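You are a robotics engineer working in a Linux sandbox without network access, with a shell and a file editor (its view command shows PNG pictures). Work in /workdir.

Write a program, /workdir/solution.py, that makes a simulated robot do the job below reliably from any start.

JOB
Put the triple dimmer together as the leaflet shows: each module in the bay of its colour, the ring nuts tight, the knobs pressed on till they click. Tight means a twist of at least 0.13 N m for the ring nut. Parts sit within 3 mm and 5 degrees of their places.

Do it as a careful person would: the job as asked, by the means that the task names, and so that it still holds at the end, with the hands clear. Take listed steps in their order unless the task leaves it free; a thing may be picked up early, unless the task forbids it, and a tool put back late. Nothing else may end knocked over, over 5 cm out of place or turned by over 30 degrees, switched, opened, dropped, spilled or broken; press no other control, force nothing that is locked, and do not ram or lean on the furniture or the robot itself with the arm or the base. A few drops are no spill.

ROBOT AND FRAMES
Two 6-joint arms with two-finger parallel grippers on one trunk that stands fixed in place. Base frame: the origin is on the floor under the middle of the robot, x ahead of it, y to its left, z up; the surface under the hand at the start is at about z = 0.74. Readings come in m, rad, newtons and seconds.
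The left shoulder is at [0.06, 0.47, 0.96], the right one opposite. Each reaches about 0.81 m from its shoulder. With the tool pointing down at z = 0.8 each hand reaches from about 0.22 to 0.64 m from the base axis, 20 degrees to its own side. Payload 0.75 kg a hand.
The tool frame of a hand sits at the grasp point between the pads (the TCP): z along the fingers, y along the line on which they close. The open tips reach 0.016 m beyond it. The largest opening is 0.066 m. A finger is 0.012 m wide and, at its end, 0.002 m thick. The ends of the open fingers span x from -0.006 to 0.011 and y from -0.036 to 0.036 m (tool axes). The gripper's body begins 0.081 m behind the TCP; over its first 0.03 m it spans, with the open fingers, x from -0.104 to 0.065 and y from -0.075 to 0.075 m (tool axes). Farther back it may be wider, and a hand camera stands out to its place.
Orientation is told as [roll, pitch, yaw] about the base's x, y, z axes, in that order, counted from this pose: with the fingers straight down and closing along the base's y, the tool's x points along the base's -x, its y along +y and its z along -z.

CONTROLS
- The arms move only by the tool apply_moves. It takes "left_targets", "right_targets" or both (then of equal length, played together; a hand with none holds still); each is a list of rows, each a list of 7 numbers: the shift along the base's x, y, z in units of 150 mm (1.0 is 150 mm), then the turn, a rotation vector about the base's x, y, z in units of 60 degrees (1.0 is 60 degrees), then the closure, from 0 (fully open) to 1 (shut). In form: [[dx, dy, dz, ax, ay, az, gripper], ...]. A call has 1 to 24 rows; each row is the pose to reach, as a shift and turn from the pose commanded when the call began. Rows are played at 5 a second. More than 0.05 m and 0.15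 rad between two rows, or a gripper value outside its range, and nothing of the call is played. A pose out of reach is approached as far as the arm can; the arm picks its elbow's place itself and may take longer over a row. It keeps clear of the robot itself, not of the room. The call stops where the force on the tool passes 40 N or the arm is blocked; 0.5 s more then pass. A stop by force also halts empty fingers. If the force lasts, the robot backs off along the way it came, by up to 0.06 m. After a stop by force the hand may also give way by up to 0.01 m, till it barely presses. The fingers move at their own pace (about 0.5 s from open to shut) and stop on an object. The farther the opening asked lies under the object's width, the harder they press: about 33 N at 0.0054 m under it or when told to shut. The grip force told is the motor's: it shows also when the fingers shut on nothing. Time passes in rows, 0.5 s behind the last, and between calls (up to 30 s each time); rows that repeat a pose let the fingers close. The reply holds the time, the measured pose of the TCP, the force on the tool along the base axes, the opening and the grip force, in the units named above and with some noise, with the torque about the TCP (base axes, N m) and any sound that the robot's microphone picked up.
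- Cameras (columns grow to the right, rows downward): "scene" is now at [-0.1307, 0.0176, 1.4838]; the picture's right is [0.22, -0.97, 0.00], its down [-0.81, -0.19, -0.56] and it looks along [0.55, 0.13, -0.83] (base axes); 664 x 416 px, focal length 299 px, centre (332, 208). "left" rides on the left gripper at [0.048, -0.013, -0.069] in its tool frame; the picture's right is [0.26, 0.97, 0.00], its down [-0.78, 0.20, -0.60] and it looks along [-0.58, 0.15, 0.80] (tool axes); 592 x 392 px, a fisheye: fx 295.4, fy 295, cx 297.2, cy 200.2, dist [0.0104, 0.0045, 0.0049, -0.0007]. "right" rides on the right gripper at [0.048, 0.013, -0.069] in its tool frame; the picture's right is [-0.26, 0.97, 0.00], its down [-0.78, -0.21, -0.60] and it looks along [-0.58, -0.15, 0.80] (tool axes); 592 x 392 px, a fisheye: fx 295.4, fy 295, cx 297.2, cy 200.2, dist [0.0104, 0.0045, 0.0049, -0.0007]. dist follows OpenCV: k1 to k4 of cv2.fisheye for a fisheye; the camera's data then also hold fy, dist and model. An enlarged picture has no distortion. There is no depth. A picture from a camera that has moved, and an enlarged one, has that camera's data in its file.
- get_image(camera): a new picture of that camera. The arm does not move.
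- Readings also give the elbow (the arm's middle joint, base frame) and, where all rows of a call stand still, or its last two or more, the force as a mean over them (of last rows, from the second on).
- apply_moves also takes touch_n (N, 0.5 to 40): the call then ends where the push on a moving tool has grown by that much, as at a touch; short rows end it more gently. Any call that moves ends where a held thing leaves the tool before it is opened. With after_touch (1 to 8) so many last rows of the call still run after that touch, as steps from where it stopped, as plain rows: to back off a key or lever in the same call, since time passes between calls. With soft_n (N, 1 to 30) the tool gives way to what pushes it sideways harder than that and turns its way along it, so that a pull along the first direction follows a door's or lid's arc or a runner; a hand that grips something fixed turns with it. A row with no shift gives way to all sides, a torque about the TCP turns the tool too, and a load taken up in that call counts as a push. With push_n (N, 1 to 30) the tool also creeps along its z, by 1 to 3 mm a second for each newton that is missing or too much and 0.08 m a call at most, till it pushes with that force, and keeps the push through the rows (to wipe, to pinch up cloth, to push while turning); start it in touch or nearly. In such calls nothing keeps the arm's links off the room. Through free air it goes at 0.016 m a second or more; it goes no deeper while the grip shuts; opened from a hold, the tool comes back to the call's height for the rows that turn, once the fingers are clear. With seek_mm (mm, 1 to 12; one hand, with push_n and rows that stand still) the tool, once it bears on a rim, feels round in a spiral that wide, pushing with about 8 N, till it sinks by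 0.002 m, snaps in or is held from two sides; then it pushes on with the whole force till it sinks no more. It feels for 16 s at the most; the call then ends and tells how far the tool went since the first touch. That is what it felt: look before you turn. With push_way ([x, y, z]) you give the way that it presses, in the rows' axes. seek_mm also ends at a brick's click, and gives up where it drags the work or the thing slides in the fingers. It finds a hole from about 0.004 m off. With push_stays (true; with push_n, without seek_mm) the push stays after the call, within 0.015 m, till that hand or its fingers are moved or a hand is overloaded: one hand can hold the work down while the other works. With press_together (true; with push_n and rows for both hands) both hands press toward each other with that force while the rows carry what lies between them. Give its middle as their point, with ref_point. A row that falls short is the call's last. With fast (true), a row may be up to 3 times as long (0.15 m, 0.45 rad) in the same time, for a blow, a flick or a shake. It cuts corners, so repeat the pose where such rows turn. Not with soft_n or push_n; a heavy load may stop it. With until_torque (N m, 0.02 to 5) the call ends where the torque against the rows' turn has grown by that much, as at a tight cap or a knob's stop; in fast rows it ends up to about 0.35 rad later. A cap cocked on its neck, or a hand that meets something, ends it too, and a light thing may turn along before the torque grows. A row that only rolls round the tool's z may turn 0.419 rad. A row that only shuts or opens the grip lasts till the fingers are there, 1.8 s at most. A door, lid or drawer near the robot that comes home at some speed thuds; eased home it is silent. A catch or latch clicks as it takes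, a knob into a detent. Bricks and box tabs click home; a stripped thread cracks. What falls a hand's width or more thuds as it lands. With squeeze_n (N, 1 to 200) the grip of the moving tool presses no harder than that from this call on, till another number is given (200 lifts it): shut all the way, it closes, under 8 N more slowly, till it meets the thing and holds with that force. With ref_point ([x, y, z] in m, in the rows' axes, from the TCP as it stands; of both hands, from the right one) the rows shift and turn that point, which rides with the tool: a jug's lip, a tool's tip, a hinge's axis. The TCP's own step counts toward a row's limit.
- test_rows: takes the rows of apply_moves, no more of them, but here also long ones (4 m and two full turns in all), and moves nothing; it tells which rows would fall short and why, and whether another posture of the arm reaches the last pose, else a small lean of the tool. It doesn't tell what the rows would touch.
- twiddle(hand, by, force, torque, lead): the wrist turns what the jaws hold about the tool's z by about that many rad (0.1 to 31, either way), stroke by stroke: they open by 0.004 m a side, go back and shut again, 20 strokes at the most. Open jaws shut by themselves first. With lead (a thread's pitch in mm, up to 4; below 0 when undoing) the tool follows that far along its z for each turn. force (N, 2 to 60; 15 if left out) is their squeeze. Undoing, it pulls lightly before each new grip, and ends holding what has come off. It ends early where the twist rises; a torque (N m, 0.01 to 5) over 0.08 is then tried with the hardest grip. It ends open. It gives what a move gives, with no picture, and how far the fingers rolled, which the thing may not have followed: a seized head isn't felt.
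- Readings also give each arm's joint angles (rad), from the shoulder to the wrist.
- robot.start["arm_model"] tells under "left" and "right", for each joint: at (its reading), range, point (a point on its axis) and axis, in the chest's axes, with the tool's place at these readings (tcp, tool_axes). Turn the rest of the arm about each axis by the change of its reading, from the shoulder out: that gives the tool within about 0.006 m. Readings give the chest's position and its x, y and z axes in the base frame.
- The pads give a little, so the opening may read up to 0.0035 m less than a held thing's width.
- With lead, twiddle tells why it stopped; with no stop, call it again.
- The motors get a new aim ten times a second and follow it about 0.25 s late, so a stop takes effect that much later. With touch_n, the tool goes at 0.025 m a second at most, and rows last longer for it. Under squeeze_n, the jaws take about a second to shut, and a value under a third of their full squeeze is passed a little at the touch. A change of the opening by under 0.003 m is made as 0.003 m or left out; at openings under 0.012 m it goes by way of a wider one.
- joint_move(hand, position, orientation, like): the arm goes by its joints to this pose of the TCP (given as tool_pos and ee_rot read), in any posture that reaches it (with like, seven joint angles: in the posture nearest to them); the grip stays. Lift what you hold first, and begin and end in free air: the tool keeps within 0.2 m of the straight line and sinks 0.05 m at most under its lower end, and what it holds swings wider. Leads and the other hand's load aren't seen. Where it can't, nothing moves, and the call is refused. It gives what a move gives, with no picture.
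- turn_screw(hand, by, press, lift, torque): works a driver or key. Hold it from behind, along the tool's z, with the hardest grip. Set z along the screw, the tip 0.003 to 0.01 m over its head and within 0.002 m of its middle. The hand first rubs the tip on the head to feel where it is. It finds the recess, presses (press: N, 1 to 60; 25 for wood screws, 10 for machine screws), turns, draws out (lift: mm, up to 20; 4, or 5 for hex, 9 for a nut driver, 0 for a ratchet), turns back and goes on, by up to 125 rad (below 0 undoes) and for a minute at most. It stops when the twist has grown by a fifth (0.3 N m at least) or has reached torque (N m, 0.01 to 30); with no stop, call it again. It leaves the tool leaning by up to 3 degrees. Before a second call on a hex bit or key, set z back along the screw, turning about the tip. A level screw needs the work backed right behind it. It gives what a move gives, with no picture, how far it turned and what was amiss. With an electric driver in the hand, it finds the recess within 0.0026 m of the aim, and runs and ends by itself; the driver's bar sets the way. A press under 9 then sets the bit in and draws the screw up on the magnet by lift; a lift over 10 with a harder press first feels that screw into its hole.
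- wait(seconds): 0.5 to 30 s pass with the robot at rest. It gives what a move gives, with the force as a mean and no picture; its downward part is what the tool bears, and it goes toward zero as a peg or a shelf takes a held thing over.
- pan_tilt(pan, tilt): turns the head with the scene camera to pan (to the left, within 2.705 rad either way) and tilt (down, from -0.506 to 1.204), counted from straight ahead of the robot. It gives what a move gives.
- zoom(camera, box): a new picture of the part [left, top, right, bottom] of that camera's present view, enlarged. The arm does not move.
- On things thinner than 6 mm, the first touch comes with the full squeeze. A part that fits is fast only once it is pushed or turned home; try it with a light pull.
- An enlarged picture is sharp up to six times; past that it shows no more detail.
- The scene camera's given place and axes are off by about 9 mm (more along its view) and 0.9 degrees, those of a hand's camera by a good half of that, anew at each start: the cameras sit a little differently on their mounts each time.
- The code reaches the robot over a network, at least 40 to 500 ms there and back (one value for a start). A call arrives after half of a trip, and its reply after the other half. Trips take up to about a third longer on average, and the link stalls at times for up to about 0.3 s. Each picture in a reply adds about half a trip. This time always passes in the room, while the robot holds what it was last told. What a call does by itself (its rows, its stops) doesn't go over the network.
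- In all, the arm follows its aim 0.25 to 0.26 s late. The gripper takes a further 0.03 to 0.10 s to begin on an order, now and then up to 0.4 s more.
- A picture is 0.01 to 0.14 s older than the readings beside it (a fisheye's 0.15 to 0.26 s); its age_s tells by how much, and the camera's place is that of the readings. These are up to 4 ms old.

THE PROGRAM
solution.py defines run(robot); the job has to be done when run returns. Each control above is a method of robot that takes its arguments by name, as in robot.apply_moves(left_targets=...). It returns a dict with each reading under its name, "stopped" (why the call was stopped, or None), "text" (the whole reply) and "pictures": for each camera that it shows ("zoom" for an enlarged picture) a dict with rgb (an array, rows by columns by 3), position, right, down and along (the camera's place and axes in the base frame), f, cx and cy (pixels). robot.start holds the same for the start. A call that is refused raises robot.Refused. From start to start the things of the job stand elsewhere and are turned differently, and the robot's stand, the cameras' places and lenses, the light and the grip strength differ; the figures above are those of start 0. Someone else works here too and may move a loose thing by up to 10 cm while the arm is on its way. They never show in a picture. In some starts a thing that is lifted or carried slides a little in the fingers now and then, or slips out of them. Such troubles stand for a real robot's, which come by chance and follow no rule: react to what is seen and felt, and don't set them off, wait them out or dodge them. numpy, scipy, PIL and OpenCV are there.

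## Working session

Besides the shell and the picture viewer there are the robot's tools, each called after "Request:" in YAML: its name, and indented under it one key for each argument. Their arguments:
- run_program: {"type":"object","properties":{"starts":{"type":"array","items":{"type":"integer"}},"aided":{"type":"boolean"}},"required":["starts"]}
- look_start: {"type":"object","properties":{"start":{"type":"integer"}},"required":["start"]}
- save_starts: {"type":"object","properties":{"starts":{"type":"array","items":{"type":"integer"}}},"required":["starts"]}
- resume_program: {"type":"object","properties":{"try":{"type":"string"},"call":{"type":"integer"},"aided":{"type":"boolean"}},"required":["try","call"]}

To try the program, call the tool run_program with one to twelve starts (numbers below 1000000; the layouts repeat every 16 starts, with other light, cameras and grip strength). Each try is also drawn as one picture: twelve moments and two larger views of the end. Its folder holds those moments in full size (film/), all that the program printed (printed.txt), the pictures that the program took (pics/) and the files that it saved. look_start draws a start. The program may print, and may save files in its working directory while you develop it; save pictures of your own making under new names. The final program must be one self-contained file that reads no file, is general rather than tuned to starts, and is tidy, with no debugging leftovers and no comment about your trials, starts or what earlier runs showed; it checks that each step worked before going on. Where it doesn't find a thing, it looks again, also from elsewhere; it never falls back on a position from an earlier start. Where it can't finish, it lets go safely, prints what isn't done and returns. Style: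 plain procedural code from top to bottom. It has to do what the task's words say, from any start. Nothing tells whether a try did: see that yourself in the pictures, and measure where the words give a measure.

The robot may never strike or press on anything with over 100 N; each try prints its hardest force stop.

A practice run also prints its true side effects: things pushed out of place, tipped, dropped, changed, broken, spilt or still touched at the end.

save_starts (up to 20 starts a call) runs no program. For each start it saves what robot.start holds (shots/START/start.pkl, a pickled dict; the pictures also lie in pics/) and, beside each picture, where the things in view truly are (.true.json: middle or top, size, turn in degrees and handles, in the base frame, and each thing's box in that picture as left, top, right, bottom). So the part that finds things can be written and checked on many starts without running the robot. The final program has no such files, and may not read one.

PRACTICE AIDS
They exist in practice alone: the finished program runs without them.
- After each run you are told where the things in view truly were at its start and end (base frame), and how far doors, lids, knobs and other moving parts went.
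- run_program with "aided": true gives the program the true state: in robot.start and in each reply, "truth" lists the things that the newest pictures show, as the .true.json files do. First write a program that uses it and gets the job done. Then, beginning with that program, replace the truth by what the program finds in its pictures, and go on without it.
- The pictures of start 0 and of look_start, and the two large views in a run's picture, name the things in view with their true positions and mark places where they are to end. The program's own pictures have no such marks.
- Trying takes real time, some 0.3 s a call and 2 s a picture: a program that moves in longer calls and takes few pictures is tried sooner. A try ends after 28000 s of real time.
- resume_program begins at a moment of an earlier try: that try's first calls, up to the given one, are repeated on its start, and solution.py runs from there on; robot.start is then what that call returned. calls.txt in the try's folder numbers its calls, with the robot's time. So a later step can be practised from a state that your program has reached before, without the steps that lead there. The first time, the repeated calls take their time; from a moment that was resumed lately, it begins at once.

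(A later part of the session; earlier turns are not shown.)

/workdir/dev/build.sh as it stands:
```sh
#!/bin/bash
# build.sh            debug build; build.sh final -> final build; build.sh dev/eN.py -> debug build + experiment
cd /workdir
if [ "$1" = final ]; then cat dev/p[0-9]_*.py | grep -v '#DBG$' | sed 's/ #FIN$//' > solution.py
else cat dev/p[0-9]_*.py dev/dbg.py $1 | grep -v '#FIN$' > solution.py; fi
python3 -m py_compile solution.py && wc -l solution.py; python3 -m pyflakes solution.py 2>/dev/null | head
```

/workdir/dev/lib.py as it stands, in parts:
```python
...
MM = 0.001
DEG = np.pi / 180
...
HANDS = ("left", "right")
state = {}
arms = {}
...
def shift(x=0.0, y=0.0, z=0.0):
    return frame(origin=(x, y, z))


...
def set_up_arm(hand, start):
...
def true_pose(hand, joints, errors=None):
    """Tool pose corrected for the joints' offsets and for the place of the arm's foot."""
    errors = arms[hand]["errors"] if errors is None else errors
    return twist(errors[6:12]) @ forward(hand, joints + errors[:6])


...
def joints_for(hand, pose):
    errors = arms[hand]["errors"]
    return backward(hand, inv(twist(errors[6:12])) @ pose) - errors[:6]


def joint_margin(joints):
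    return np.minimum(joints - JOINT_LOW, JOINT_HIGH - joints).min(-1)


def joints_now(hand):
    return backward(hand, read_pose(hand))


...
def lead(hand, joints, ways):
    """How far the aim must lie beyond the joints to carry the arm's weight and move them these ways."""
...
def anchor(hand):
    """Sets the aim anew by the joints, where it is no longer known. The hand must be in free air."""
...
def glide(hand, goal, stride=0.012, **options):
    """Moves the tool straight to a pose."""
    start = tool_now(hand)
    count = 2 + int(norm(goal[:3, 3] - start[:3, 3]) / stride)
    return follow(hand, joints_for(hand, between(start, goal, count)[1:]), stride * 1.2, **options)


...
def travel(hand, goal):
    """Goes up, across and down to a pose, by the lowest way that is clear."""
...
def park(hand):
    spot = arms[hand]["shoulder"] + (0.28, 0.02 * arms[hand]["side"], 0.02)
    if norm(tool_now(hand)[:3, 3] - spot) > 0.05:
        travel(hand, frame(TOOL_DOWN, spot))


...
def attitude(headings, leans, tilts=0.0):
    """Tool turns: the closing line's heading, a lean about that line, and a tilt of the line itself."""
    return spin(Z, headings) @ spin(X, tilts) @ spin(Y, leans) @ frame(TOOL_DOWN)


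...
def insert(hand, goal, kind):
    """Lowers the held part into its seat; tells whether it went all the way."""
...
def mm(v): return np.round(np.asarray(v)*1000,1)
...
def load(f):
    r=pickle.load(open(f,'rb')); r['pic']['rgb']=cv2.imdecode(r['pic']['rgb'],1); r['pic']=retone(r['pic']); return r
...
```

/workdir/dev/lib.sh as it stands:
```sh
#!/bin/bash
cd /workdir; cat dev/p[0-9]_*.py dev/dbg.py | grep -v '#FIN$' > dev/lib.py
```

Request:
run_program:
  starts: [39,46,36,50]

```text
start 39: the program ran to its end; ended at 293 s after 133 calls; force stops 0; side effects: none; picture: runs/027_start39/film.png
truly, at the start (base frame, m): blue dimmer module middle [0.505, 0.029, 0.778], turned 64.0 degrees; red dimmer module middle [0.421, 0.091, 0.778], turned -102.0 degrees; green dimmer module middle [0.313, 0.129, 0.778], turned 48.0 degrees; insulating shield middle [0.395, -0.255, 0.762], turned -90.0 degrees; brass face plate middle [0.495, -0.255, 0.762], turned -90.0 degrees; ring nut middle [0.367, 0.253, 0.756], turned -164.0 degrees; ring nut middle [0.327, 0.216, 0.756], turned 160.0 degrees; ring nut middle [0.487, 0.075, 0.756], turned 108.0 degrees; brass knob middle [0.508, 0.196, 0.764], turned 75.0 degrees; brass knob middle [0.517, -0.05, 0.764], turned -58.0 degrees; brass knob middle [0.56, 0.09, 0.764], turned -82.0 degrees; dimmer housing middle [0.43, -0.03, 0.767], turned -90.0 degrees; dimmer board middle [0.44, -0.03, 0.75], turned -90.0 degrees
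truly, at the end (base frame, m): blue dimmer module middle [0.505, 0.029, 0.778], turned 64.0 degrees; red dimmer module middle [0.421, 0.091, 0.778], turned -102.0 degrees; green dimmer module middle [0.313, 0.129, 0.778], turned 48.0 degrees; insulating shield middle [0.395, -0.255, 0.762], turned -90.0 degrees; brass face plate middle [0.495, -0.255, 0.762], turned -90.0 degrees; ring nut middle [0.367, 0.253, 0.756], turned -164.0 degrees; ring nut middle [0.327, 0.216, 0.756], turned 160.0 degrees; ring nut middle [0.487, 0.075, 0.756], turned 108.0 degrees; brass knob middle [0.508, 0.196, 0.764], turned 75.0 degrees; brass knob middle [0.517, -0.05, 0.764], turned -58.0 degrees; brass knob middle [0.56, 0.09, 0.764], turned -82.0 degrees; dimmer housing middle [0.43, -0.03, 0.767], turned -90.0 degrees; dimmer board middle [0.44, -0.03, 0.75], turned -90.0 degrees; grey t-shirt middle [0.403, 0.498, 0.781], its own corners (two of the hem, then the upper outer ends) [[0.534, 0.497, 0.743], [0.387, 0.474, 0.742], [0.5, 0.602, 0.741], [0.488, 0.431, 0.741]], the middle of its top edge [0.273, 0.523, 0.747], 13% lying open; leaflet middle [0.743, 0.072, 0.873], turned -79.0 degrees

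start 46: the program ran to its end; ended at 298 s after 131 calls; force stops 0; side effects: none; picture: runs/027_start46/film.png
truly, at the start (base frame, m): blue dimmer module middle [0.54, -0.011, 0.778], turned -41.0 degrees; red dimmer module middle [0.534, 0.113, 0.778], turned 153.0 degrees; green dimmer module middle [0.554, 0.208, 0.778], turned -50.0 degrees; insulating shield middle [0.395, -0.255, 0.762], turned -90.0 degrees; brass face plate middle [0.495, -0.255, 0.762], turned -90.0 degrees; ring nut middle [0.486, 0.201, 0.756], turned -36.0 degrees; ring nut middle [0.586, 0.106, 0.756], turned 145.0 degrees; ring nut middle [0.537, 0.056, 0.756], turned 80.0 degrees; brass knob middle [0.475, 0.111, 0.764], turned -26.0 degrees; brass knob middle [0.414, 0.257, 0.764], turned 81.0 degrees; brass knob middle [0.308, 0.268, 0.764], turned -113.0 degrees; dimmer housing middle [0.43, -0.03, 0.767], turned -90.0 degrees; grey t-shirt middle [0.402, 0.498, 0.781], its own corners (two of the hem, then the upper outer ends) [[0.534, 0.497, 0.743], [0.387, 0.474, 0.742], [0.499, 0.603, 0.741], [0.487, 0.432, 0.741]], the middle of its top edge [0.273, 0.523, 0.747], 13% lying open; dimmer board middle [0.44, -0.03, 0.75], turned -90.0 degrees
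truly, at the end (base frame, m): blue dimmer module middle [0.54, -0.011, 0.778], turned -41.0 degrees; red dimmer module middle [0.534, 0.113, 0.778], turned 153.0 degrees; green dimmer module middle [0.554, 0.208, 0.778], turned -50.0 degrees; insulating shield middle [0.395, -0.255, 0.762], turned -90.0 degrees; brass face plate middle [0.495, -0.255, 0.762], turned -90.0 degrees; ring nut middle [0.486, 0.201, 0.756], turned -36.0 degrees; ring nut middle [0.586, 0.106, 0.756], turned 145.0 degrees; ring nut middle [0.537, 0.056, 0.756], turned 80.0 degrees; brass knob middle [0.475, 0.111, 0.764], turned -26.0 degrees; brass knob middle [0.414, 0.257, 0.764], turned 81.0 degrees; brass knob middle [0.308, 0.268, 0.764], turned -113.0 degrees; grey t-shirt middle [0.402, 0.498, 0.781], its own corners (two of the hem, then the upper outer ends) [[0.534, 0.497, 0.743], [0.387, 0.474, 0.742], [0.499, 0.603, 0.741], [0.487, 0.432, 0.741]], the middle of its top edge [0.273, 0.523, 0.747], 13% lying open; dimmer board middle [0.44, -0.03, 0.75], turned -90.0 degrees; dimmer housing middle [0.43, -0.03, 0.767], turned -90.0 degrees; leaflet middle [0.742, 0.02, 0.873], turned -96.0 degrees

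start 36: the program ran to its end; ended at 317 s after 133 calls; force stops 0; side effects: none; picture: runs/027_start36/film.png
truly, at the start (base frame, m): blue dimmer module middle [0.368, 0.137, 0.778], turned 69.0 degrees; red dimmer module middle [0.462, 0.12, 0.778], turned -17.0 degrees; green dimmer module middle [0.544, 0.268, 0.778], turned -77.0 degrees; insulating shield middle [0.395, -0.255, 0.762], turned -90.0 degrees; brass face plate middle [0.495, -0.255, 0.762], turned -90.0 degrees; ring nut middle [0.458, 0.284, 0.756], turned -102.0 degrees; ring nut middle [0.464, 0.216, 0.756], turned -164.0 degrees; ring nut middle [0.309, 0.299, 0.75], turned 165.0 degrees; brass knob middle [0.312, 0.235, 0.764], turned -81.0 degrees; brass knob middle [0.305, 0.141, 0.764], turned 95.0 degrees; brass knob middle [0.526, 0.036, 0.764], turned -149.0 degrees; dimmer housing middle [0.43, -0.03, 0.767], turned -90.0 degrees; dimmer board middle [0.44, -0.03, 0.75], turned -90.0 degrees; grey t-shirt middle [0.403, 0.498, 0.781], its own corners (two of the hem, then the upper outer ends) [[0.534, 0.497, 0.743], [0.387, 0.474, 0.742], [0.5, 0.602, 0.741], [0.488, 0.431, 0.741]], the middle of its top edge [0.273, 0.523, 0.747], 13% lying open; leaflet middle [0.736, 0.053, 0.873], turned -97.0 degrees
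truly, at the end (base frame, m): blue dimmer module middle [0.368, 0.137, 0.778], turned 69.0 degrees; red dimmer module middle [0.462, 0.12, 0.778], turned -17.0 degrees; green dimmer module middle [0.544, 0.268, 0.778], turned -77.0 degrees; insulating shield middle [0.395, -0.255, 0.762], turned -90.0 degrees; brass face plate middle [0.495, -0.255, 0.762], turned -90.0 degrees; ring nut middle [0.458, 0.284, 0.756], turned -102.0 degrees; ring nut middle [0.464, 0.216, 0.756], turned -164.0 degrees; ring nut middle [0.309, 0.299, 0.75], turned 165.0 degrees; brass knob middle [0.312, 0.235, 0.764], turned -81.0 degrees; brass knob middle [0.305, 0.141, 0.764], turned 95.0 degrees; brass knob middle [0.526, 0.036, 0.764], turned -149.0 degrees; dimmer housing middle [0.43, -0.03, 0.767], turned -90.0 degrees; dimmer board middle [0.44, -0.03, 0.75], turned -90.0 degrees; grey t-shirt middle [0.403, 0.498, 0.781], its own corners (two of the hem, then the upper outer ends) [[0.534, 0.497, 0.743], [0.387, 0.474, 0.742], [0.5, 0.602, 0.741], [0.488, 0.431, 0.741]], the middle of its top edge [0.273, 0.523, 0.747], 13% lying open; leaflet middle [0.736, 0.053, 0.873], turned -97.0 degrees

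start 50: the program ran to its end; ended at 319 s after 126 calls; force stops 0; side effects: none; picture: runs/027_start50/film.png
truly, at the start (base frame, m): blue dimmer module middle [0.613, 0.254, 0.778], turned 82.0 degrees; red dimmer module middle [0.506, 0.247, 0.778], turned -152.0 degrees; green dimmer module middle [0.574, 0.071, 0.778], turned -50.0 degrees; insulating shield middle [0.445, -0.205, 0.762], turned -90.0 degrees; brass face plate middle [0.545, -0.205, 0.762], turned -90.0 degrees; ring nut middle [0.377, 0.352, 0.75], turned -178.0 degrees; ring nut middle [0.543, -0.022, 0.756], turned 52.0 degrees; ring nut middle [0.452, 0.184, 0.756], turned 114.0 degrees; brass knob middle [0.398, 0.164, 0.764], turned 135.0 degrees; brass knob middle [0.5, 0.369, 0.754], turned -6.0 degrees; brass knob middle [0.341, 0.23, 0.764], turned 29.0 degrees; dimmer housing middle [0.48, 0.02, 0.767], turned -90.0 degrees; dimmer board middle [0.49, 0.02, 0.75], turned -90.0 degrees; grey t-shirt middle [0.452, 0.548, 0.781], its own corners (two of the hem, then the upper outer ends) [[0.584, 0.547, 0.743], [0.437, 0.524, 0.742], [0.549, 0.653, 0.741], [0.537, 0.482, 0.741]], the middle of its top edge [0.323, 0.573, 0.747], 13% lying open
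truly, at the end (base frame, m): blue dimmer module middle [0.613, 0.254, 0.778], turned 82.0 degrees; red dimmer module middle [0.506, 0.247, 0.778], turned -152.0 degrees; green dimmer module middle [0.574, 0.071, 0.778], turned -50.0 degrees; insulating shield middle [0.445, -0.205, 0.762], turned -90.0 degrees; brass face plate middle [0.545, -0.205, 0.762], turned -90.0 degrees; ring nut middle [0.377, 0.352, 0.75], turned -178.0 degrees; ring nut middle [0.543, -0.022, 0.756], turned 52.0 degrees; ring nut middle [0.452, 0.184, 0.756], turned 114.0 degrees; brass knob middle [0.398, 0.164, 0.764], turned 135.0 degrees; brass knob middle [0.5, 0.369, 0.754], turned -6.0 degrees; brass knob middle [0.341, 0.23, 0.764], turned 29.0 degrees; dimmer housing middle [0.48, 0.02, 0.767], turned -90.0 degrees; dimmer board middle [0.49, 0.02, 0.75], turned -90.0 degrees; grey t-shirt middle [0.452, 0.548, 0.781], its own corners (two of the hem, then the upper outer ends) [[0.584, 0.547, 0.743], [0.437, 0.524, 0.742], [0.549, 0.653, 0.741], [0.537, 0.482, 0.741]], the middle of its top edge [0.323, 0.573, 0.747], 13% lying open; primer spray can middle [0.004, 0.788, 0.987], turned -16.0 degrees
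```

```bash
cd /workdir; dev/lib.sh; cat > tmp/a1.py <<'E'
import sys; sys.path.insert(0,'/workdir/dev')
from lib import *
for s in (39,46,36,50):
    REC,A=pickle.load(open(f'/workdir/runs/027_start{s}/rec.pkl','rb')); arms.update(A)
    for h in HANDS:
      for var in 'BC':
        R=[r for r in REC if r.get('hand')==h and r['tag'] and r['tag'][0]==var]
        e=np.array([true_pose(h,r['q'])[:3,3]-r['tag'][2][:3,3] for r in R]); dq=np.array([r['q']-joints_for(h,r['tag'][2]) for r in R])
        print(s,h,var,len(R),'mean',mm(e.mean(0)),'sd',mm(e.std(0)),'dq mean',mm(dq.mean(0)),'sd',mm(dq.std(0)))
REC,A=pickle.load(open(f'/workdir/runs/027_start39/rec.pkl','rb')); arms.update(A)
for r in REC[:45]:
    if 'anchor' in r: print('anchor',mm(r['q']-r['aim']+lead(r['anchor'],r['q'],0))); continue
    h=r['hand']
    if r['tag']: print(r['tag'][:2],len(r['aims']),'plan',mm(joints_for(h,r['tag'][2])-r['q0']),'err',mm(r['q']-joints_for(h,r['tag'][2])),mm(true_pose(h,r['q'])[:3,3]-r['tag'][2][:3,3]))
E
python3 tmp/a1.py
```

```text
39 left B 20 mean [ 0.4 -0.2  0. ] sd [0.3 0.4 0.5] dq mean [-0.2 -0.2  0.5  0.4 -2.6 -1.5] sd [0.7 1.3 2.6 2.6 2.5 2.2]
39 left C 21 mean [-5.3 18.6  5. ] sd [25.6 83.8 21.2] dq mean [ -37.8  -41.3   40.5   -5.3    6.6 -123.3] sd [168.4 186.8 188.7  21.3  28.2 549.8]
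39 right B 20 mean [ 0.1  0.1 -0.2] sd [0.6 0.5 0.4] dq mean [-0.2  0.4 -0.  -0.4 -0.7 -0.6] sd [1.1 2.9 5.2 2.6 5.3 4.1]
39 right C 20 mean [ 0.1  0.2 -0.3] sd [0.4 0.3 0.4] dq mean [-0.2  3.3 -4.5  1.1  4.6 -1.2] sd [0.9 2.3 4.1 3.5 4.4 3.4]
46 left B 20 mean [-0.4  0.1 -0.5] sd [0.5 0.6 0.5] dq mean [ 0.4  0.6  0.9  0.1  0.3 -0.1] sd [0.8 1.2 2.5 3.2 1.8 4. ]
46 left C 21 mean [-5.4 14.3  3.9] sd [24.6 63.2 21.2] dq mean [-30.6 -34.2  32.5  -4.9   2.7 -73.1] sd [136.3 160.3 144.6  21.1  14.9 328. ]
46 right B 20 mean [ 0.1 -0.4 -0.8] sd [0.3 0.4 0.7] dq mean [-0.2  1.4  0.2 -1.6  0.4  1.3] sd [0.5 2.1 4.3 2.2 4.  2.7]
46 right C 20 mean [-0.2 -0.2 -0.9] sd [0.4 0.3 0.9] dq mean [ 0.2  0.7  1.9 -0.8 -1.4 -0.1] sd [0.5 2.2 3.3 1.8 3.9 3.3]
36 left B 20 mean [-0.  -0.3 -0.1] sd [0.3 0.2 0.4] dq mean [ 0.5  0.6 -0.2 -0.4 -0.8  0.2] sd [0.7 1.7 3.7 2.4 4.8 3. ]
36 left C 21 mean [-4.7 13.2  4.5] sd [20.8 60.5 21.4] dq mean [ -29.4  -27.8   18.8   -6.6   15.3 -112.8] sd [132.2 128.1  86.6  36.6  69.7 497.7]
36 right B 20 mean [ 0.  -0.3 -0.6] sd [0.3 0.4 0.3] dq mean [-0.3  1.   0.5 -0.7 -0.4 -0.3] sd [0.7 1.9 3.1 2.5 2.8 2.5]
36 right C 20 mean [-0.1 -0.1 -0.5] sd [0.4 0.3 0.4] dq mean [ 0.   1.   0.4 -1.  -0.5  0.8] sd [0.6 2.  3.5 4.3 4.  4.4]
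50 left B 20 mean [-0.1  0.2 -0.6] sd [0.4 0.4 0.7] dq mean [ 0.1  0.7  0.8 -0.6 -0.6  1.5] sd [0.7 3.3 5.  2.5 4.6 2.2]
50 left C 21 mean [-8.6 12.   4.3] sd [38.6 53.6 21.3] dq mean [-29.9 -43.   45.7  11.2  -6.   52.8] sd [134.3 198.8 207.8  53.2  30.4 231.3]
50 right B 20 mean [ 0.  -0.1 -0.6] sd [0.4 0.4 0.4] dq mean [-0.5  0.5  1.4  0.8 -1.5 -1. ] sd [0.8 1.7 2.7 2.3 2.7 2.9]
50 right C 20 mean [ 0.  -0.  -0.4] sd [0.4 0.3 0.4] dq mean [-0.2  2.2 -1.8  0.3  2.2 -0.3] sd [0.6 2.9 4.4 1.9 4.8 2.8]
anchor [-0.7 -1.5  0.9  0.8  1.2 -0.5]
('B', 45) 6 plan [  1.8  14.4  59.5  -3.6 -72.2 -13.9] err [-1.5 -0.5  3.1  1.3 -2.3  0.4] [-0.   0.6 -0.6]
('B', 22) 5 plan [  1.5  16.5  45.8  -0.5 -60.7 -16. ] err [-0.5 -0.5 -2.9  0.2  1.2  1. ] [0.6 0.1 1.1]
('B', 8) 4 plan [  0.5  13.   28.1   0.8 -37.7 -10.1] err [ 1.  -2.6  3.6 -1.4 -4.3  1.6] [-0.  -0.2  0.2]
('B', 0) 3 plan [ -1.   10.5   9.4   2.  -16.   -6.7] err [-0.5  1.1 -1.5  0.1 -1.6 -0.7] [ 0.7  0.1 -0.2]
('C', 45) 11 plan [ -0.6   2.6  76.4  -1.2 -80.5 -22. ] err [ 0.1  1.4 -4.  -0.3  1.4  0.4] [ 0.6 -0.1  0.4]
('C', 22) 11 plan [ -0.1  14.6  52.8   1.1 -64.4 -15.9] err [-0.3 -0.4  1.   0.6 -3.4 -0.8] [ 0.5 -0.  -0.1]
('C', 8) 7 plan [  0.3  12.9  24.2   0.4 -33.1  -8.2] err [-0.3 -1.1  2.5 -0.2 -2.5 -1. ] [-0.   0.3 -0.2]
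('C', 0) 5 plan [  0.3   9.   10.4   0.9 -17.8  -4.1] err [ 0.  -0.2 -1.1 -0.3  0.2  0.1] [ 0.3 -0.   0.4]
anchor [-0.  -0.9  0.9  0.6 -1.9 -0.2]
('B', 45) 6 plan [  0.3  33.8  40.7   8.5 -72.  -30.9] err [-0.8  1.6 -1.6  2.5  0.1 -4.3] [ 0.5 -0.4 -0. ]
('B', 22) 5 plan [  0.8  34.5  36.9   9.5 -66.  -25.7] err [ 0.2  0.8  0.2  3.3 -2.2 -1.5] [ 0.2 -0.7 -0.2]
('B', 8) 4 plan [ -0.2  23.5  18.5   5.2 -37.4 -17.5] err [-0.   0.3 -1.7  4.8  1.2 -2.7] [ 0.2 -1.   0.6]
('B', 0) 3 plan [  0.   14.4  11.4   0.5 -23.5  -8.5] err [-1.2 -0.6  1.   5.9 -1.8 -5. ] [ 0.2 -0.6  0.3]
('C', 45) 11 plan [  0.4  33.   43.9   8.5 -73.6 -33.6] err [-0.9 -0.6 -0.8  2.6  0.3 -1.2] [ 0.3 -0.3  0.6]
('C', 22) 11 plan [  0.9  36.7  36.1   9.4 -66.2 -28.8] err [-0.8  0.4  0.8  3.2 -2.  -2.5] [ 0.2 -0.3 -0.2]
('C', 8) 7 plan [  0.8  24.   17.9   5.3 -37.5 -16.6] err [-0.5 -0.7  0.2  3.4 -1.4 -1.7] [ 0.3 -0.5  0.4]
('C', 0) 5 plan [  0.5  15.4   9.6   1.9 -21.   -9.4] err [-0.5 -1.2  1.2  3.6 -1.9 -2.2] [ 0.1 -0.4  0.3]
anchor [ 0.1 -0.1  0.1 -1.4  1.5 -0.5]
('B', 45) 6 plan [  0.9  14.8  57.1   3.3 -72.7  -8.4] err [-1.   0.6 -1.   3.7 -2.  -6.8] [ 0.2 -0.7  0.1]
('B', 22) 5 plan [  1.   21.4  43.2  -1.6 -61.9   0.5] err [ 1.   1.2 -2.9 -5.1 -0.7  1.4] [ 0.8 -0.5  0.2]
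('B', 8) 4 plan [ -1.   14.4  25.1   6.6 -37.   -5.2] err [-0.3  1.8 -0.5 -2.8 -1.5  0. ] [ 0.7  0.1 -0.8]
('B', 0) 3 plan [  0.3   7.8  12.1   3.7 -19.6  -2.2] err [-0.8 -0.2  1.5 -2.  -3.6  0.2] [ 0.8  0.2 -0.3]
('C', 45) 11 plan [  0.8  15.8  55.3   0.9 -72.9  -4.9] err [-0.5  0.6 -1.7 -1.3 -0.5  0.3] [ 0.7 -0.2  0.2]
('C', 22) 11 plan [  0.5  21.3  44.    3.4 -63.5  -6.6] err [ 0.1 -1.7  2.3 -4.5 -2.6  4. ] [0.6 0.5 0.1]
('C', 8) 7 plan [ -0.1  17.3  19.9   6.  -35.1  -7.9] err [-0.1  0.  -3.7 -4.6  2.   2.3] [ 1.1 -0.1  1. ]
('C', 0) 5 plan [  0.1   9.6  15.3   5.5 -23.1  -4.5] err [ 0.3  1.8 -4.4 -5.4  0.   3.1] [ 1.3 -0.5  0.3]
anchor [-0.1  0.1 -0.9  0.   0.8 -0.1]
('B', 45) 6 plan [ -3.   21.4  52.6   1.1 -76.3   3.2] err [ 1.2  0.4 -3.1  0.4  0.3  0.3] [ 0.5 -0.9  0.7]
('B', 22) 5 plan [ -1.2  26.6  42.3  -0.7 -66.6   0.5] err [-0.7 -1.   2.2  0.7 -6.6 -2.8] [ 0.7 -0.1 -0.1]
('B', 8) 4 plan [  0.7  19.7  18.7  -0.9 -32.9   3.3] err [-0.6 -1.3  0.7  1.  -4.  -2.8] [ 0.6 -0.2  0.4]
('B', 0) 3 plan [  0.6  12.7  10.2  -1.2 -18.3   3.1] err [-0.2  0.3  0.   0.4 -6.8 -1.1] [ 1.2 -0.5 -0.1]
```

```bash
cd /workdir; cat > dev/e10.py <<'E'
REC=[]
_follow=follow; FREE=[True]
def follow(hand,path,stride=.035,swing=.11,free=True,**o): return _follow(hand,path,stride,swing,free and FREE[0],**o)
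def run(robot):
    state.update(robot=robot, start=robot.start, reading=robot.start, scene_fix=np.eye(4),parts=[], clutter=[], failures=[], sounds=[])
    for h in HANDS: set_up_arm(h,robot.start)
    rng=np.random.default_rng(int(abs(robot.start['left_tool_pos'][0])*1e4))
    for h in HANDS:
        park('left'); park('right'); s=arms[h]['side']; G=[]
        while len(G)<5:
            g=shift(rng.uniform(.35,.58),s*rng.uniform(-.1,.3),.835)@attitude(rng.uniform(-np.pi,np.pi),rng.uniform(0,30)*DEG); q=joints_for(h,g)
            if min(joint_margin(joints_for(h,shift(z=z)@g)) for z in(0,.06))>.04 and q[2]<.78: G.append(g)
        for var in 'AND':
            FREE[0]=var=='A'
            for g in G:
                travel(h,shift(z=.06)@g)
                if var=='N': anchor(h)
                for z in(35,22,8,0):
                    t=shift(z=z*MM)@g; q0=joints_now(h); glide(h,t,stride=.006); REC.append(dict(hand=h,var=var,z=z,t=t,q0=q0,q=joints_now(h)))
                glide(h,shift(z=.06)@g)
    pickle.dump((REC,{h:arms[h] for h in HANDS}),open('rec.pkl','wb'))
E
dev/build.sh dev/e10.py
```

```text
1701 solution.py
```

Request:
run_program:
  starts: [39,46]

```text
start 39: the program ran to its end; ended at 455 s after 209 calls; force stops 0; side effects: none; picture: runs/028_start39/film.png
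truly, at the start (base frame, m): blue dimmer module middle [0.505, 0.029, 0.778], turned 64.0 degrees; red dimmer module middle [0.421, 0.091, 0.778], turned -102.0 degrees; green dimmer module middle [0.313, 0.129, 0.778], turned 48.0 degrees; insulating shield middle [0.395, -0.255, 0.762], turned -90.0 degrees; brass face plate middle [0.495, -0.255, 0.762], turned -90.0 degrees; ring nut middle [0.367, 0.253, 0.756], turned -164.0 degrees; ring nut middle [0.327, 0.216, 0.756], turned 160.0 degrees; ring nut middle [0.487, 0.075, 0.756], turned 108.0 degrees; brass knob middle [0.508, 0.196, 0.764], turned 75.0 degrees; brass knob middle [0.517, -0.05, 0.764], turned -58.0 degrees; brass knob middle [0.56, 0.09, 0.764], turned -82.0 degrees; dimmer housing middle [0.43, -0.03, 0.767], turned -90.0 degrees; dimmer board middle [0.44, -0.03, 0.75], turned -90.0 degrees
truly, at the end (base frame, m): blue dimmer module middle [0.505, 0.029, 0.778], turned 64.0 degrees; red dimmer module middle [0.421, 0.091, 0.778], turned -102.0 degrees; green dimmer module middle [0.313, 0.129, 0.778], turned 48.0 degrees; insulating shield middle [0.395, -0.255, 0.762], turned -90.0 degrees; brass face plate middle [0.495, -0.255, 0.762], turned -90.0 degrees; ring nut middle [0.367, 0.253, 0.756], turned -164.0 degrees; ring nut middle [0.327, 0.216, 0.756], turned 160.0 degrees; ring nut middle [0.487, 0.075, 0.756], turned 108.0 degrees; brass knob middle [0.508, 0.196, 0.764], turned 75.0 degrees; brass knob middle [0.517, -0.05, 0.764], turned -58.0 degrees; brass knob middle [0.56, 0.09, 0.764], turned -82.0 degrees; dimmer housing middle [0.43, -0.03, 0.767], turned -90.0 degrees; dimmer board middle [0.44, -0.03, 0.75], turned -90.0 degrees; grey t-shirt middle [0.403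, 0.498, 0.781], its own corners (two of the hem, then the upper outer ends) [[0.534, 0.497, 0.743], [0.387, 0.474, 0.742], [0.5, 0.602, 0.741], [0.488, 0.431, 0.741]], the middle of its top edge [0.273, 0.523, 0.747], 13% lying open; leaflet middle [0.743, 0.072, 0.873], turned -79.0 degrees

start 46: the program ran to its end; ended at 454 s after 204 calls; force stops 0; side effects: none; picture: runs/028_start46/film.png
truly, at the start (base frame, m): blue dimmer module middle [0.54, -0.011, 0.778], turned -41.0 degrees; red dimmer module middle [0.534, 0.113, 0.778], turned 153.0 degrees; green dimmer module middle [0.554, 0.208, 0.778], turned -50.0 degrees; insulating shield middle [0.395, -0.255, 0.762], turned -90.0 degrees; brass face plate middle [0.495, -0.255, 0.762], turned -90.0 degrees; ring nut middle [0.486, 0.201, 0.756], turned -36.0 degrees; ring nut middle [0.586, 0.106, 0.756], turned 145.0 degrees; ring nut middle [0.537, 0.056, 0.756], turned 80.0 degrees; brass knob middle [0.475, 0.111, 0.764], turned -26.0 degrees; brass knob middle [0.414, 0.257, 0.764], turned 81.0 degrees; brass knob middle [0.308, 0.268, 0.764], turned -113.0 degrees; dimmer housing middle [0.43, -0.03, 0.767], turned -90.0 degrees; grey t-shirt middle [0.402, 0.498, 0.781], its own corners (two of the hem, then the upper outer ends) [[0.534, 0.497, 0.743], [0.387, 0.474, 0.742], [0.499, 0.603, 0.741], [0.487, 0.432, 0.741]], the middle of its top edge [0.273, 0.523, 0.747], 13% lying open; dimmer board middle [0.44, -0.03, 0.75], turned -90.0 degrees
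truly, at the end (base frame, m): blue dimmer module middle [0.54, -0.011, 0.778], turned -41.0 degrees; red dimmer module middle [0.534, 0.113, 0.778], turned 153.0 degrees; green dimmer module middle [0.554, 0.208, 0.778], turned -50.0 degrees; insulating shield middle [0.395, -0.255, 0.762], turned -90.0 degrees; brass face plate middle [0.495, -0.255, 0.762], turned -90.0 degrees; ring nut middle [0.486, 0.201, 0.756], turned -36.0 degrees; ring nut middle [0.586, 0.106, 0.756], turned 145.0 degrees; ring nut middle [0.537, 0.056, 0.756], turned 80.0 degrees; brass knob middle [0.475, 0.111, 0.764], turned -26.0 degrees; brass knob middle [0.414, 0.257, 0.764], turned 81.0 degrees; brass knob middle [0.308, 0.268, 0.764], turned -113.0 degrees; dimmer housing middle [0.43, -0.03, 0.767], turned -90.0 degrees; dimmer board middle [0.44, -0.03, 0.75], turned -90.0 degrees; grey t-shirt middle [0.402, 0.498, 0.781], its own corners (two of the hem, then the upper outer ends) [[0.534, 0.497, 0.743], [0.387, 0.474, 0.742], [0.499, 0.603, 0.741], [0.487, 0.432, 0.741]], the middle of its top edge [0.273, 0.523, 0.747], 13% lying open; leaflet middle [0.742, 0.02, 0.873], turned -96.0 degrees
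```

```bash
cd /workdir; cat > tmp/a1.py <<'E'
import sys; sys.path.insert(0,'/workdir/dev')
from lib import *
for s in (39,46):
    REC,A=pickle.load(open(f'/workdir/runs/028_start{s}/rec.pkl','rb')); arms.update(A)
    for h in HANDS:
      for var in 'AND':
        R=[r for r in REC if r['hand']==h and r['var']==var]
        e=np.array([true_pose(h,r['q'])[:3,3]-r['t'][:3,3] for r in R]); dq=np.array([r['q']-joints_for(h,r['t']) for r in R])
        print(s,h,var,len(R),'mean',mm(e.mean(0)),'sd',mm(e.std(0)),'max',mm(abs(e).max(0)),'dq mean',mm(dq.mean(0)),'sd',mm(dq.std(0)))
for r in REC[20:40]:
    h=r['hand']; print(r['z'],r['q'][2].round(2),'plan',mm(joints_for(h,r['t'])-r['q0']),'err',mm(r['q']-joints_for(h,r['t'])),mm(true_pose(h,r['q'])[:3,3]-r['t'][:3,3]))
E
python3 tmp/a1.py
```

```text
39 left A 20 mean [ 0.1 -0.1 -0.2] sd [0.8 0.8 1.3] max [1.6 2.4 2.7] dq mean [ 0.2  1.  -1.8 -0.6  0.7  1. ] sd [1.  3.4 7.8 2.3 4.8 3.9]
39 left N 20 mean [ 0.1 -0.  -0.7] sd [0.4 0.5 1.3] max [0.8 0.8 4.2] dq mean [-0.2  1.6 -0.9  0.2 -0.3 -0.1] sd [0.6 3.5 7.  1.3 4.5 2.4]
39 left D 20 mean [ 0.2  0.2 -0.6] sd [0.5 0.5 1.5] max [1.  1.3 4.7] dq mean [-0.1  3.2 -3.7 -1.1  2.8 -0.2] sd [0.5 3.8 6.3 1.8 4.2 2.7]
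39 right A 20 mean [-0.1 -0.3 -0.3] sd [0.6 1.1 2.5] max [1.5 3.4 6.1] dq mean [-0.  -1.7  4.  -0.6 -2.4  0.7] sd [1.1 3.9 8.4 1.9 6.3 2.9]
39 right N 20 mean [-0.2 -0.4 -1. ] sd [0.5 0.7 1.3] max [1.3 2.  5.1] dq mean [-0.3  1.4  0.7  0.4  0.5 -0.3] sd [1.  3.6 8.2 2.1 5.4 3.4]
39 right D 20 mean [-0.1  0.  -0.5] sd [0.5 0.6 0.8] max [1.5 1.8 2.5] dq mean [ 0.2  2.6 -3.2  0.   2.6  1. ] sd [0.8 4.9 9.  2.  5.  2.6]
46 left A 20 mean [-0.2  0.5 -1.2] sd [1.  1.1 2.8] max [2.1 3.5 6.9] dq mean [-0.5  0.3  3.2  0.3 -1.5  0.1] sd [ 1.5  7.  10.6  2.8  8.1  2.3]
46 left N 20 mean [-0.2  0.4 -1.3] sd [0.5 0.5 1.1] max [1.2 1.1 3.3] dq mean [ 0.   1.2  2.2 -1.  -1.3  0.8] sd [0.6 4.5 7.6 1.8 6.  2. ]
46 left D 20 mean [-0.2  0.1 -1.1] sd [0.6 0.5 0.9] max [1.3 0.9 3.7] dq mean [ 0.4  1.3  1.2 -0.6 -1.   1.7] sd [0.8 4.8 9.9 2.  7.4 2.8]
46 right A 20 mean [ 0.  -0.3 -0.1] sd [0.5 0.6 2.3] max [1.2 1.5 5.9] dq mean [-0.4 -0.3  1.  -0.  -0.1 -0.5] sd [0.9 5.  9.9 2.4 7.6 2. ]
46 right N 20 mean [-0.3 -0.3 -1.3] sd [0.5 0.7 1.7] max [1.4 1.2 4.8] dq mean [-0.2  1.5  1.9  0.3 -0.7 -0.2] sd [0.9 3.2 5.9 1.9 4.4 2.8]
46 right D 20 mean [-0.1 -0.3 -0.9] sd [0.8 0.6 1.2] max [1.8 1.5 3.6] dq mean [ 0.1  1.1  1.  -0.7 -0.6 -0.8] sd [1.  4.  7.9 1.5 4.9 2.4]
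35 0.72 plan [ -1.6  16.5  61.9   1.1 -71.8  15.8] err [ 1.7 -2.3  8.   1.4 -6.3  2.6] [-0.8 -0.9 -1.1]
22 0.76 plan [ -1.7  10.3  20.2  -1.9 -29.3   3.7] err [ -0.5  -8.9  20.7   1.2 -14.1  -0.5] [-0.9  0.6 -1.1]
8 0.78 plan [  0.5  20.3   4.4  -2.  -21.8   6.8] err [-0.4 -4.2 14.7  1.2 -8.5  1.4] [-1.2  0.7 -2. ]
0 0.78 plan [  0.4  11.8  -2.6  -1.8 -11.    2.1] err [-0.5 -3.2  3.2 -3.7 -1.6  2.2] [0.5 0.9 1. ]
35 0.67 plan [ -4.2   5.5  81.8  -0.4 -85.6  10.4] err [-0.1  8.7 -4.8 -0.4  3.5  3.6] [-0.1  0.4 -3.2]
22 0.71 plan [  0.1  -1.   33.5   1.2 -39.5   1.1] err [  0.    0.1  10.8   0.2 -11.1   0.9] [-0.1  0.2 -3.3]
8 0.73 plan [ -0.   11.1  14.5   0.4 -25.    3.9] err [-0.8 -3.1  6.6  1.4 -5.3 -1.7] [ 0.1  0.2 -0.3]
0 0.74 plan [  0.8  10.7   5.5  -1.1 -14.2   4.2] err [ 0.   5.4  0.  -1.7  2.4 -2.8] [-0.3  1.1 -2.7]
35 0.66 plan [  2.3   4.   48.5   0.1 -64.4  18.1] err [ 0.   7.6 -9.8  0.3  6.5  1.6] [ 0.1 -0.1 -1.6]
22 0.7 plan [ -0.   -0.1  38.7  -2.1 -42.1   6.6] err [-0.1  4.5 -3.3 -3.3 -0.8  1.2] [ 0.8  0.2 -1.5]
8 0.72 plan [  0.1   6.5  28.8   1.1 -34.9   7.2] err [-0.1  5.5 -4.1  1.9  0.4 -2. ] [-0.  -0.4 -2.1]
0 0.75 plan [  0.1   2.   16.4  -3.2 -19.7   6.6] err [ 0.4  1.7  4.5 -3.5 -6.   1. ] [ 0.2  0.3 -2.2]
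35 0.68 plan [  0.2   7.1  61.2  10.7 -66.3  23.8] err [-0.3 -2.5  6.2 -1.7 -1.7  2.2] [-0.2  0.9 -0.2]
22 0.7 plan [  0.3  11.9  18.9   3.4 -30.5  10.6] err [-0.5  1.6  0.3 -2.9 -1.7  1.3] [ 0.6  0.5 -0.8]
8 0.73 plan [  0.5  11.4  21.4   4.2 -30.6  11.4] err [-0.3 -1.2  4.8 -2.4 -2.5  3.9] [ 0.1  0.8 -0.5]
0 0.74 plan [  0.3   9.8   5.4   2.9 -15.    2.9] err [-0.3 -1.8  6.6 -2.4 -3.6  4.4] [ 0.   0.9 -0.7]
35 0.7 plan [  1.1   8.5  59.9  -5.5 -68.7 -16.5] err [ 0.6  4.8 -5.2 -2.1  5.1 -0.7] [-0.2  0.3 -1.2]
22 0.73 plan [ -0.6   3.6  32.4   1.8 -39.8  -7.8] err [ 1.   3.4 -4.5 -2.1  5.7  0. ] [-0.5  0.2 -0.6]
8 0.75 plan [ -1.    8.4  28.6   2.  -40.6  -8.5] err [ 0.8  6.5 -8.2 -1.5  9.   0. ] [-0.6  0.3 -1.2]
0 0.77 plan [ -0.8   1.4  19.8   1.6 -28.   -4.6] err [ 0.1  0.4 -1.5 -0.7  5.2 -2.7] [-0.5  0.5  0.3]
```

```bash
cd /workdir; for s in 39 46 36; do ls -l --time-style=+%T runs/026_start$s/n/000.jpg runs/026_start$s/log.txt | awk '{print $6,$7}'; done
sed -n '/ 194 PLAN/,/ 274 PLAN/p' runs/026_start46/log.txt | cut -c1-150 | grep -v down; grep -h "housing q" runs/026_start46/log.txt | cut -c1-100
```

```text
23:07:47 runs/026_start39/log.txt
22:13:35 runs/026_start39/n/000.jpg
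23:13:49 runs/026_start46/log.txt
22:13:37 runs/026_start46/n/000.jpg
23:10:53 runs/026_start36/log.txt
22:13:37 runs/026_start36/n/000.jpg
  194 PLAN blue right final w10 lean 25>25 cost 1.8 to [0, 50, 3] tilt 0
  214    #30 again blue q 0.88 [ 0.2 -0.  -1. ] [-0.1 -0.1 -0. ]
  222   grip 8.4 21.5
  223    #31 again blue q 0.81 [0.3 0.5 0.5] [ 0.  -0.4  1.2]
  240    #32 again blue q 0.78 [-0.   0.1 -0.5] [ 0.2  0.1 -0.4]
  240    #33 housing q 0.93 [-0.1 -0.7  0.1] [-0.  0. -0.]
  251    #34 again blue q 0.83 [-0.2  0.1 -0.4] [-0.2 -0.1 -0. ]
  251   sits blue [-0.2  0.1 -0.4] 0.2 -0.0
  251 TRUTH blue [0, 50, 30] -90.0/0; dimmer housing [0, 0, 15] -90.0/0
  251 CK calls 97 cpu 30
  274 inspect #35 red left 2 q 0.61 merit 80 rival 21 at [104.4 143.1  13.1] moved [-1.4 -0.1  1.9] tilt 0.6
  274 PLAN red left final w10 lean 15>15 cost 1.4 to [0, 0, 3] tilt 0
    9    #1 housing q 0.97 [ 0. -0.  0.] [ 0.  -0.1  0. ]
  240    #33 housing q 0.93 [-0.1 -0.7  0.1] [-0.  0. -0.]
  297    #40 housing q 0.85 [-0.4 -0.2  0.2] [-0.  0.  0.]
  347    #47 housing q 0.83 [-0.8 -0.3  0. ] [-0.  0. -0.]
  531    #64 housing q 0.90 [0.5 0.4 0.3] [ 0.  -0.1 -0.1]
  580    #74 housing q 0.77 [ 2.2  0.6 -0.8] [-0.   0.  -0.4]
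  611    #76 housing q 0.73 [-1.  -2.3  0.1] [-0.  -0.   0.2]
  937    #83 housing q 0.80 [-1.   2.7 -0.1] [-0.  0.  1.]
 1293    #90 housing q 0.86 [-0.1 -0.4 -0.1] [0.  0.  0.3]
 1643    #97 housing q 0.67 [-0.3 -0.1  0.1] [ 0.  -0.  -0.2]
 1691    #104 housing q 0.71 [-0.7  0.6  0.2] [-0.  -0.  -0.4]
 1744    #111 housing q 0.91 [-0.7  0.8  0.2] [ 0.   0.  -0.3]
```

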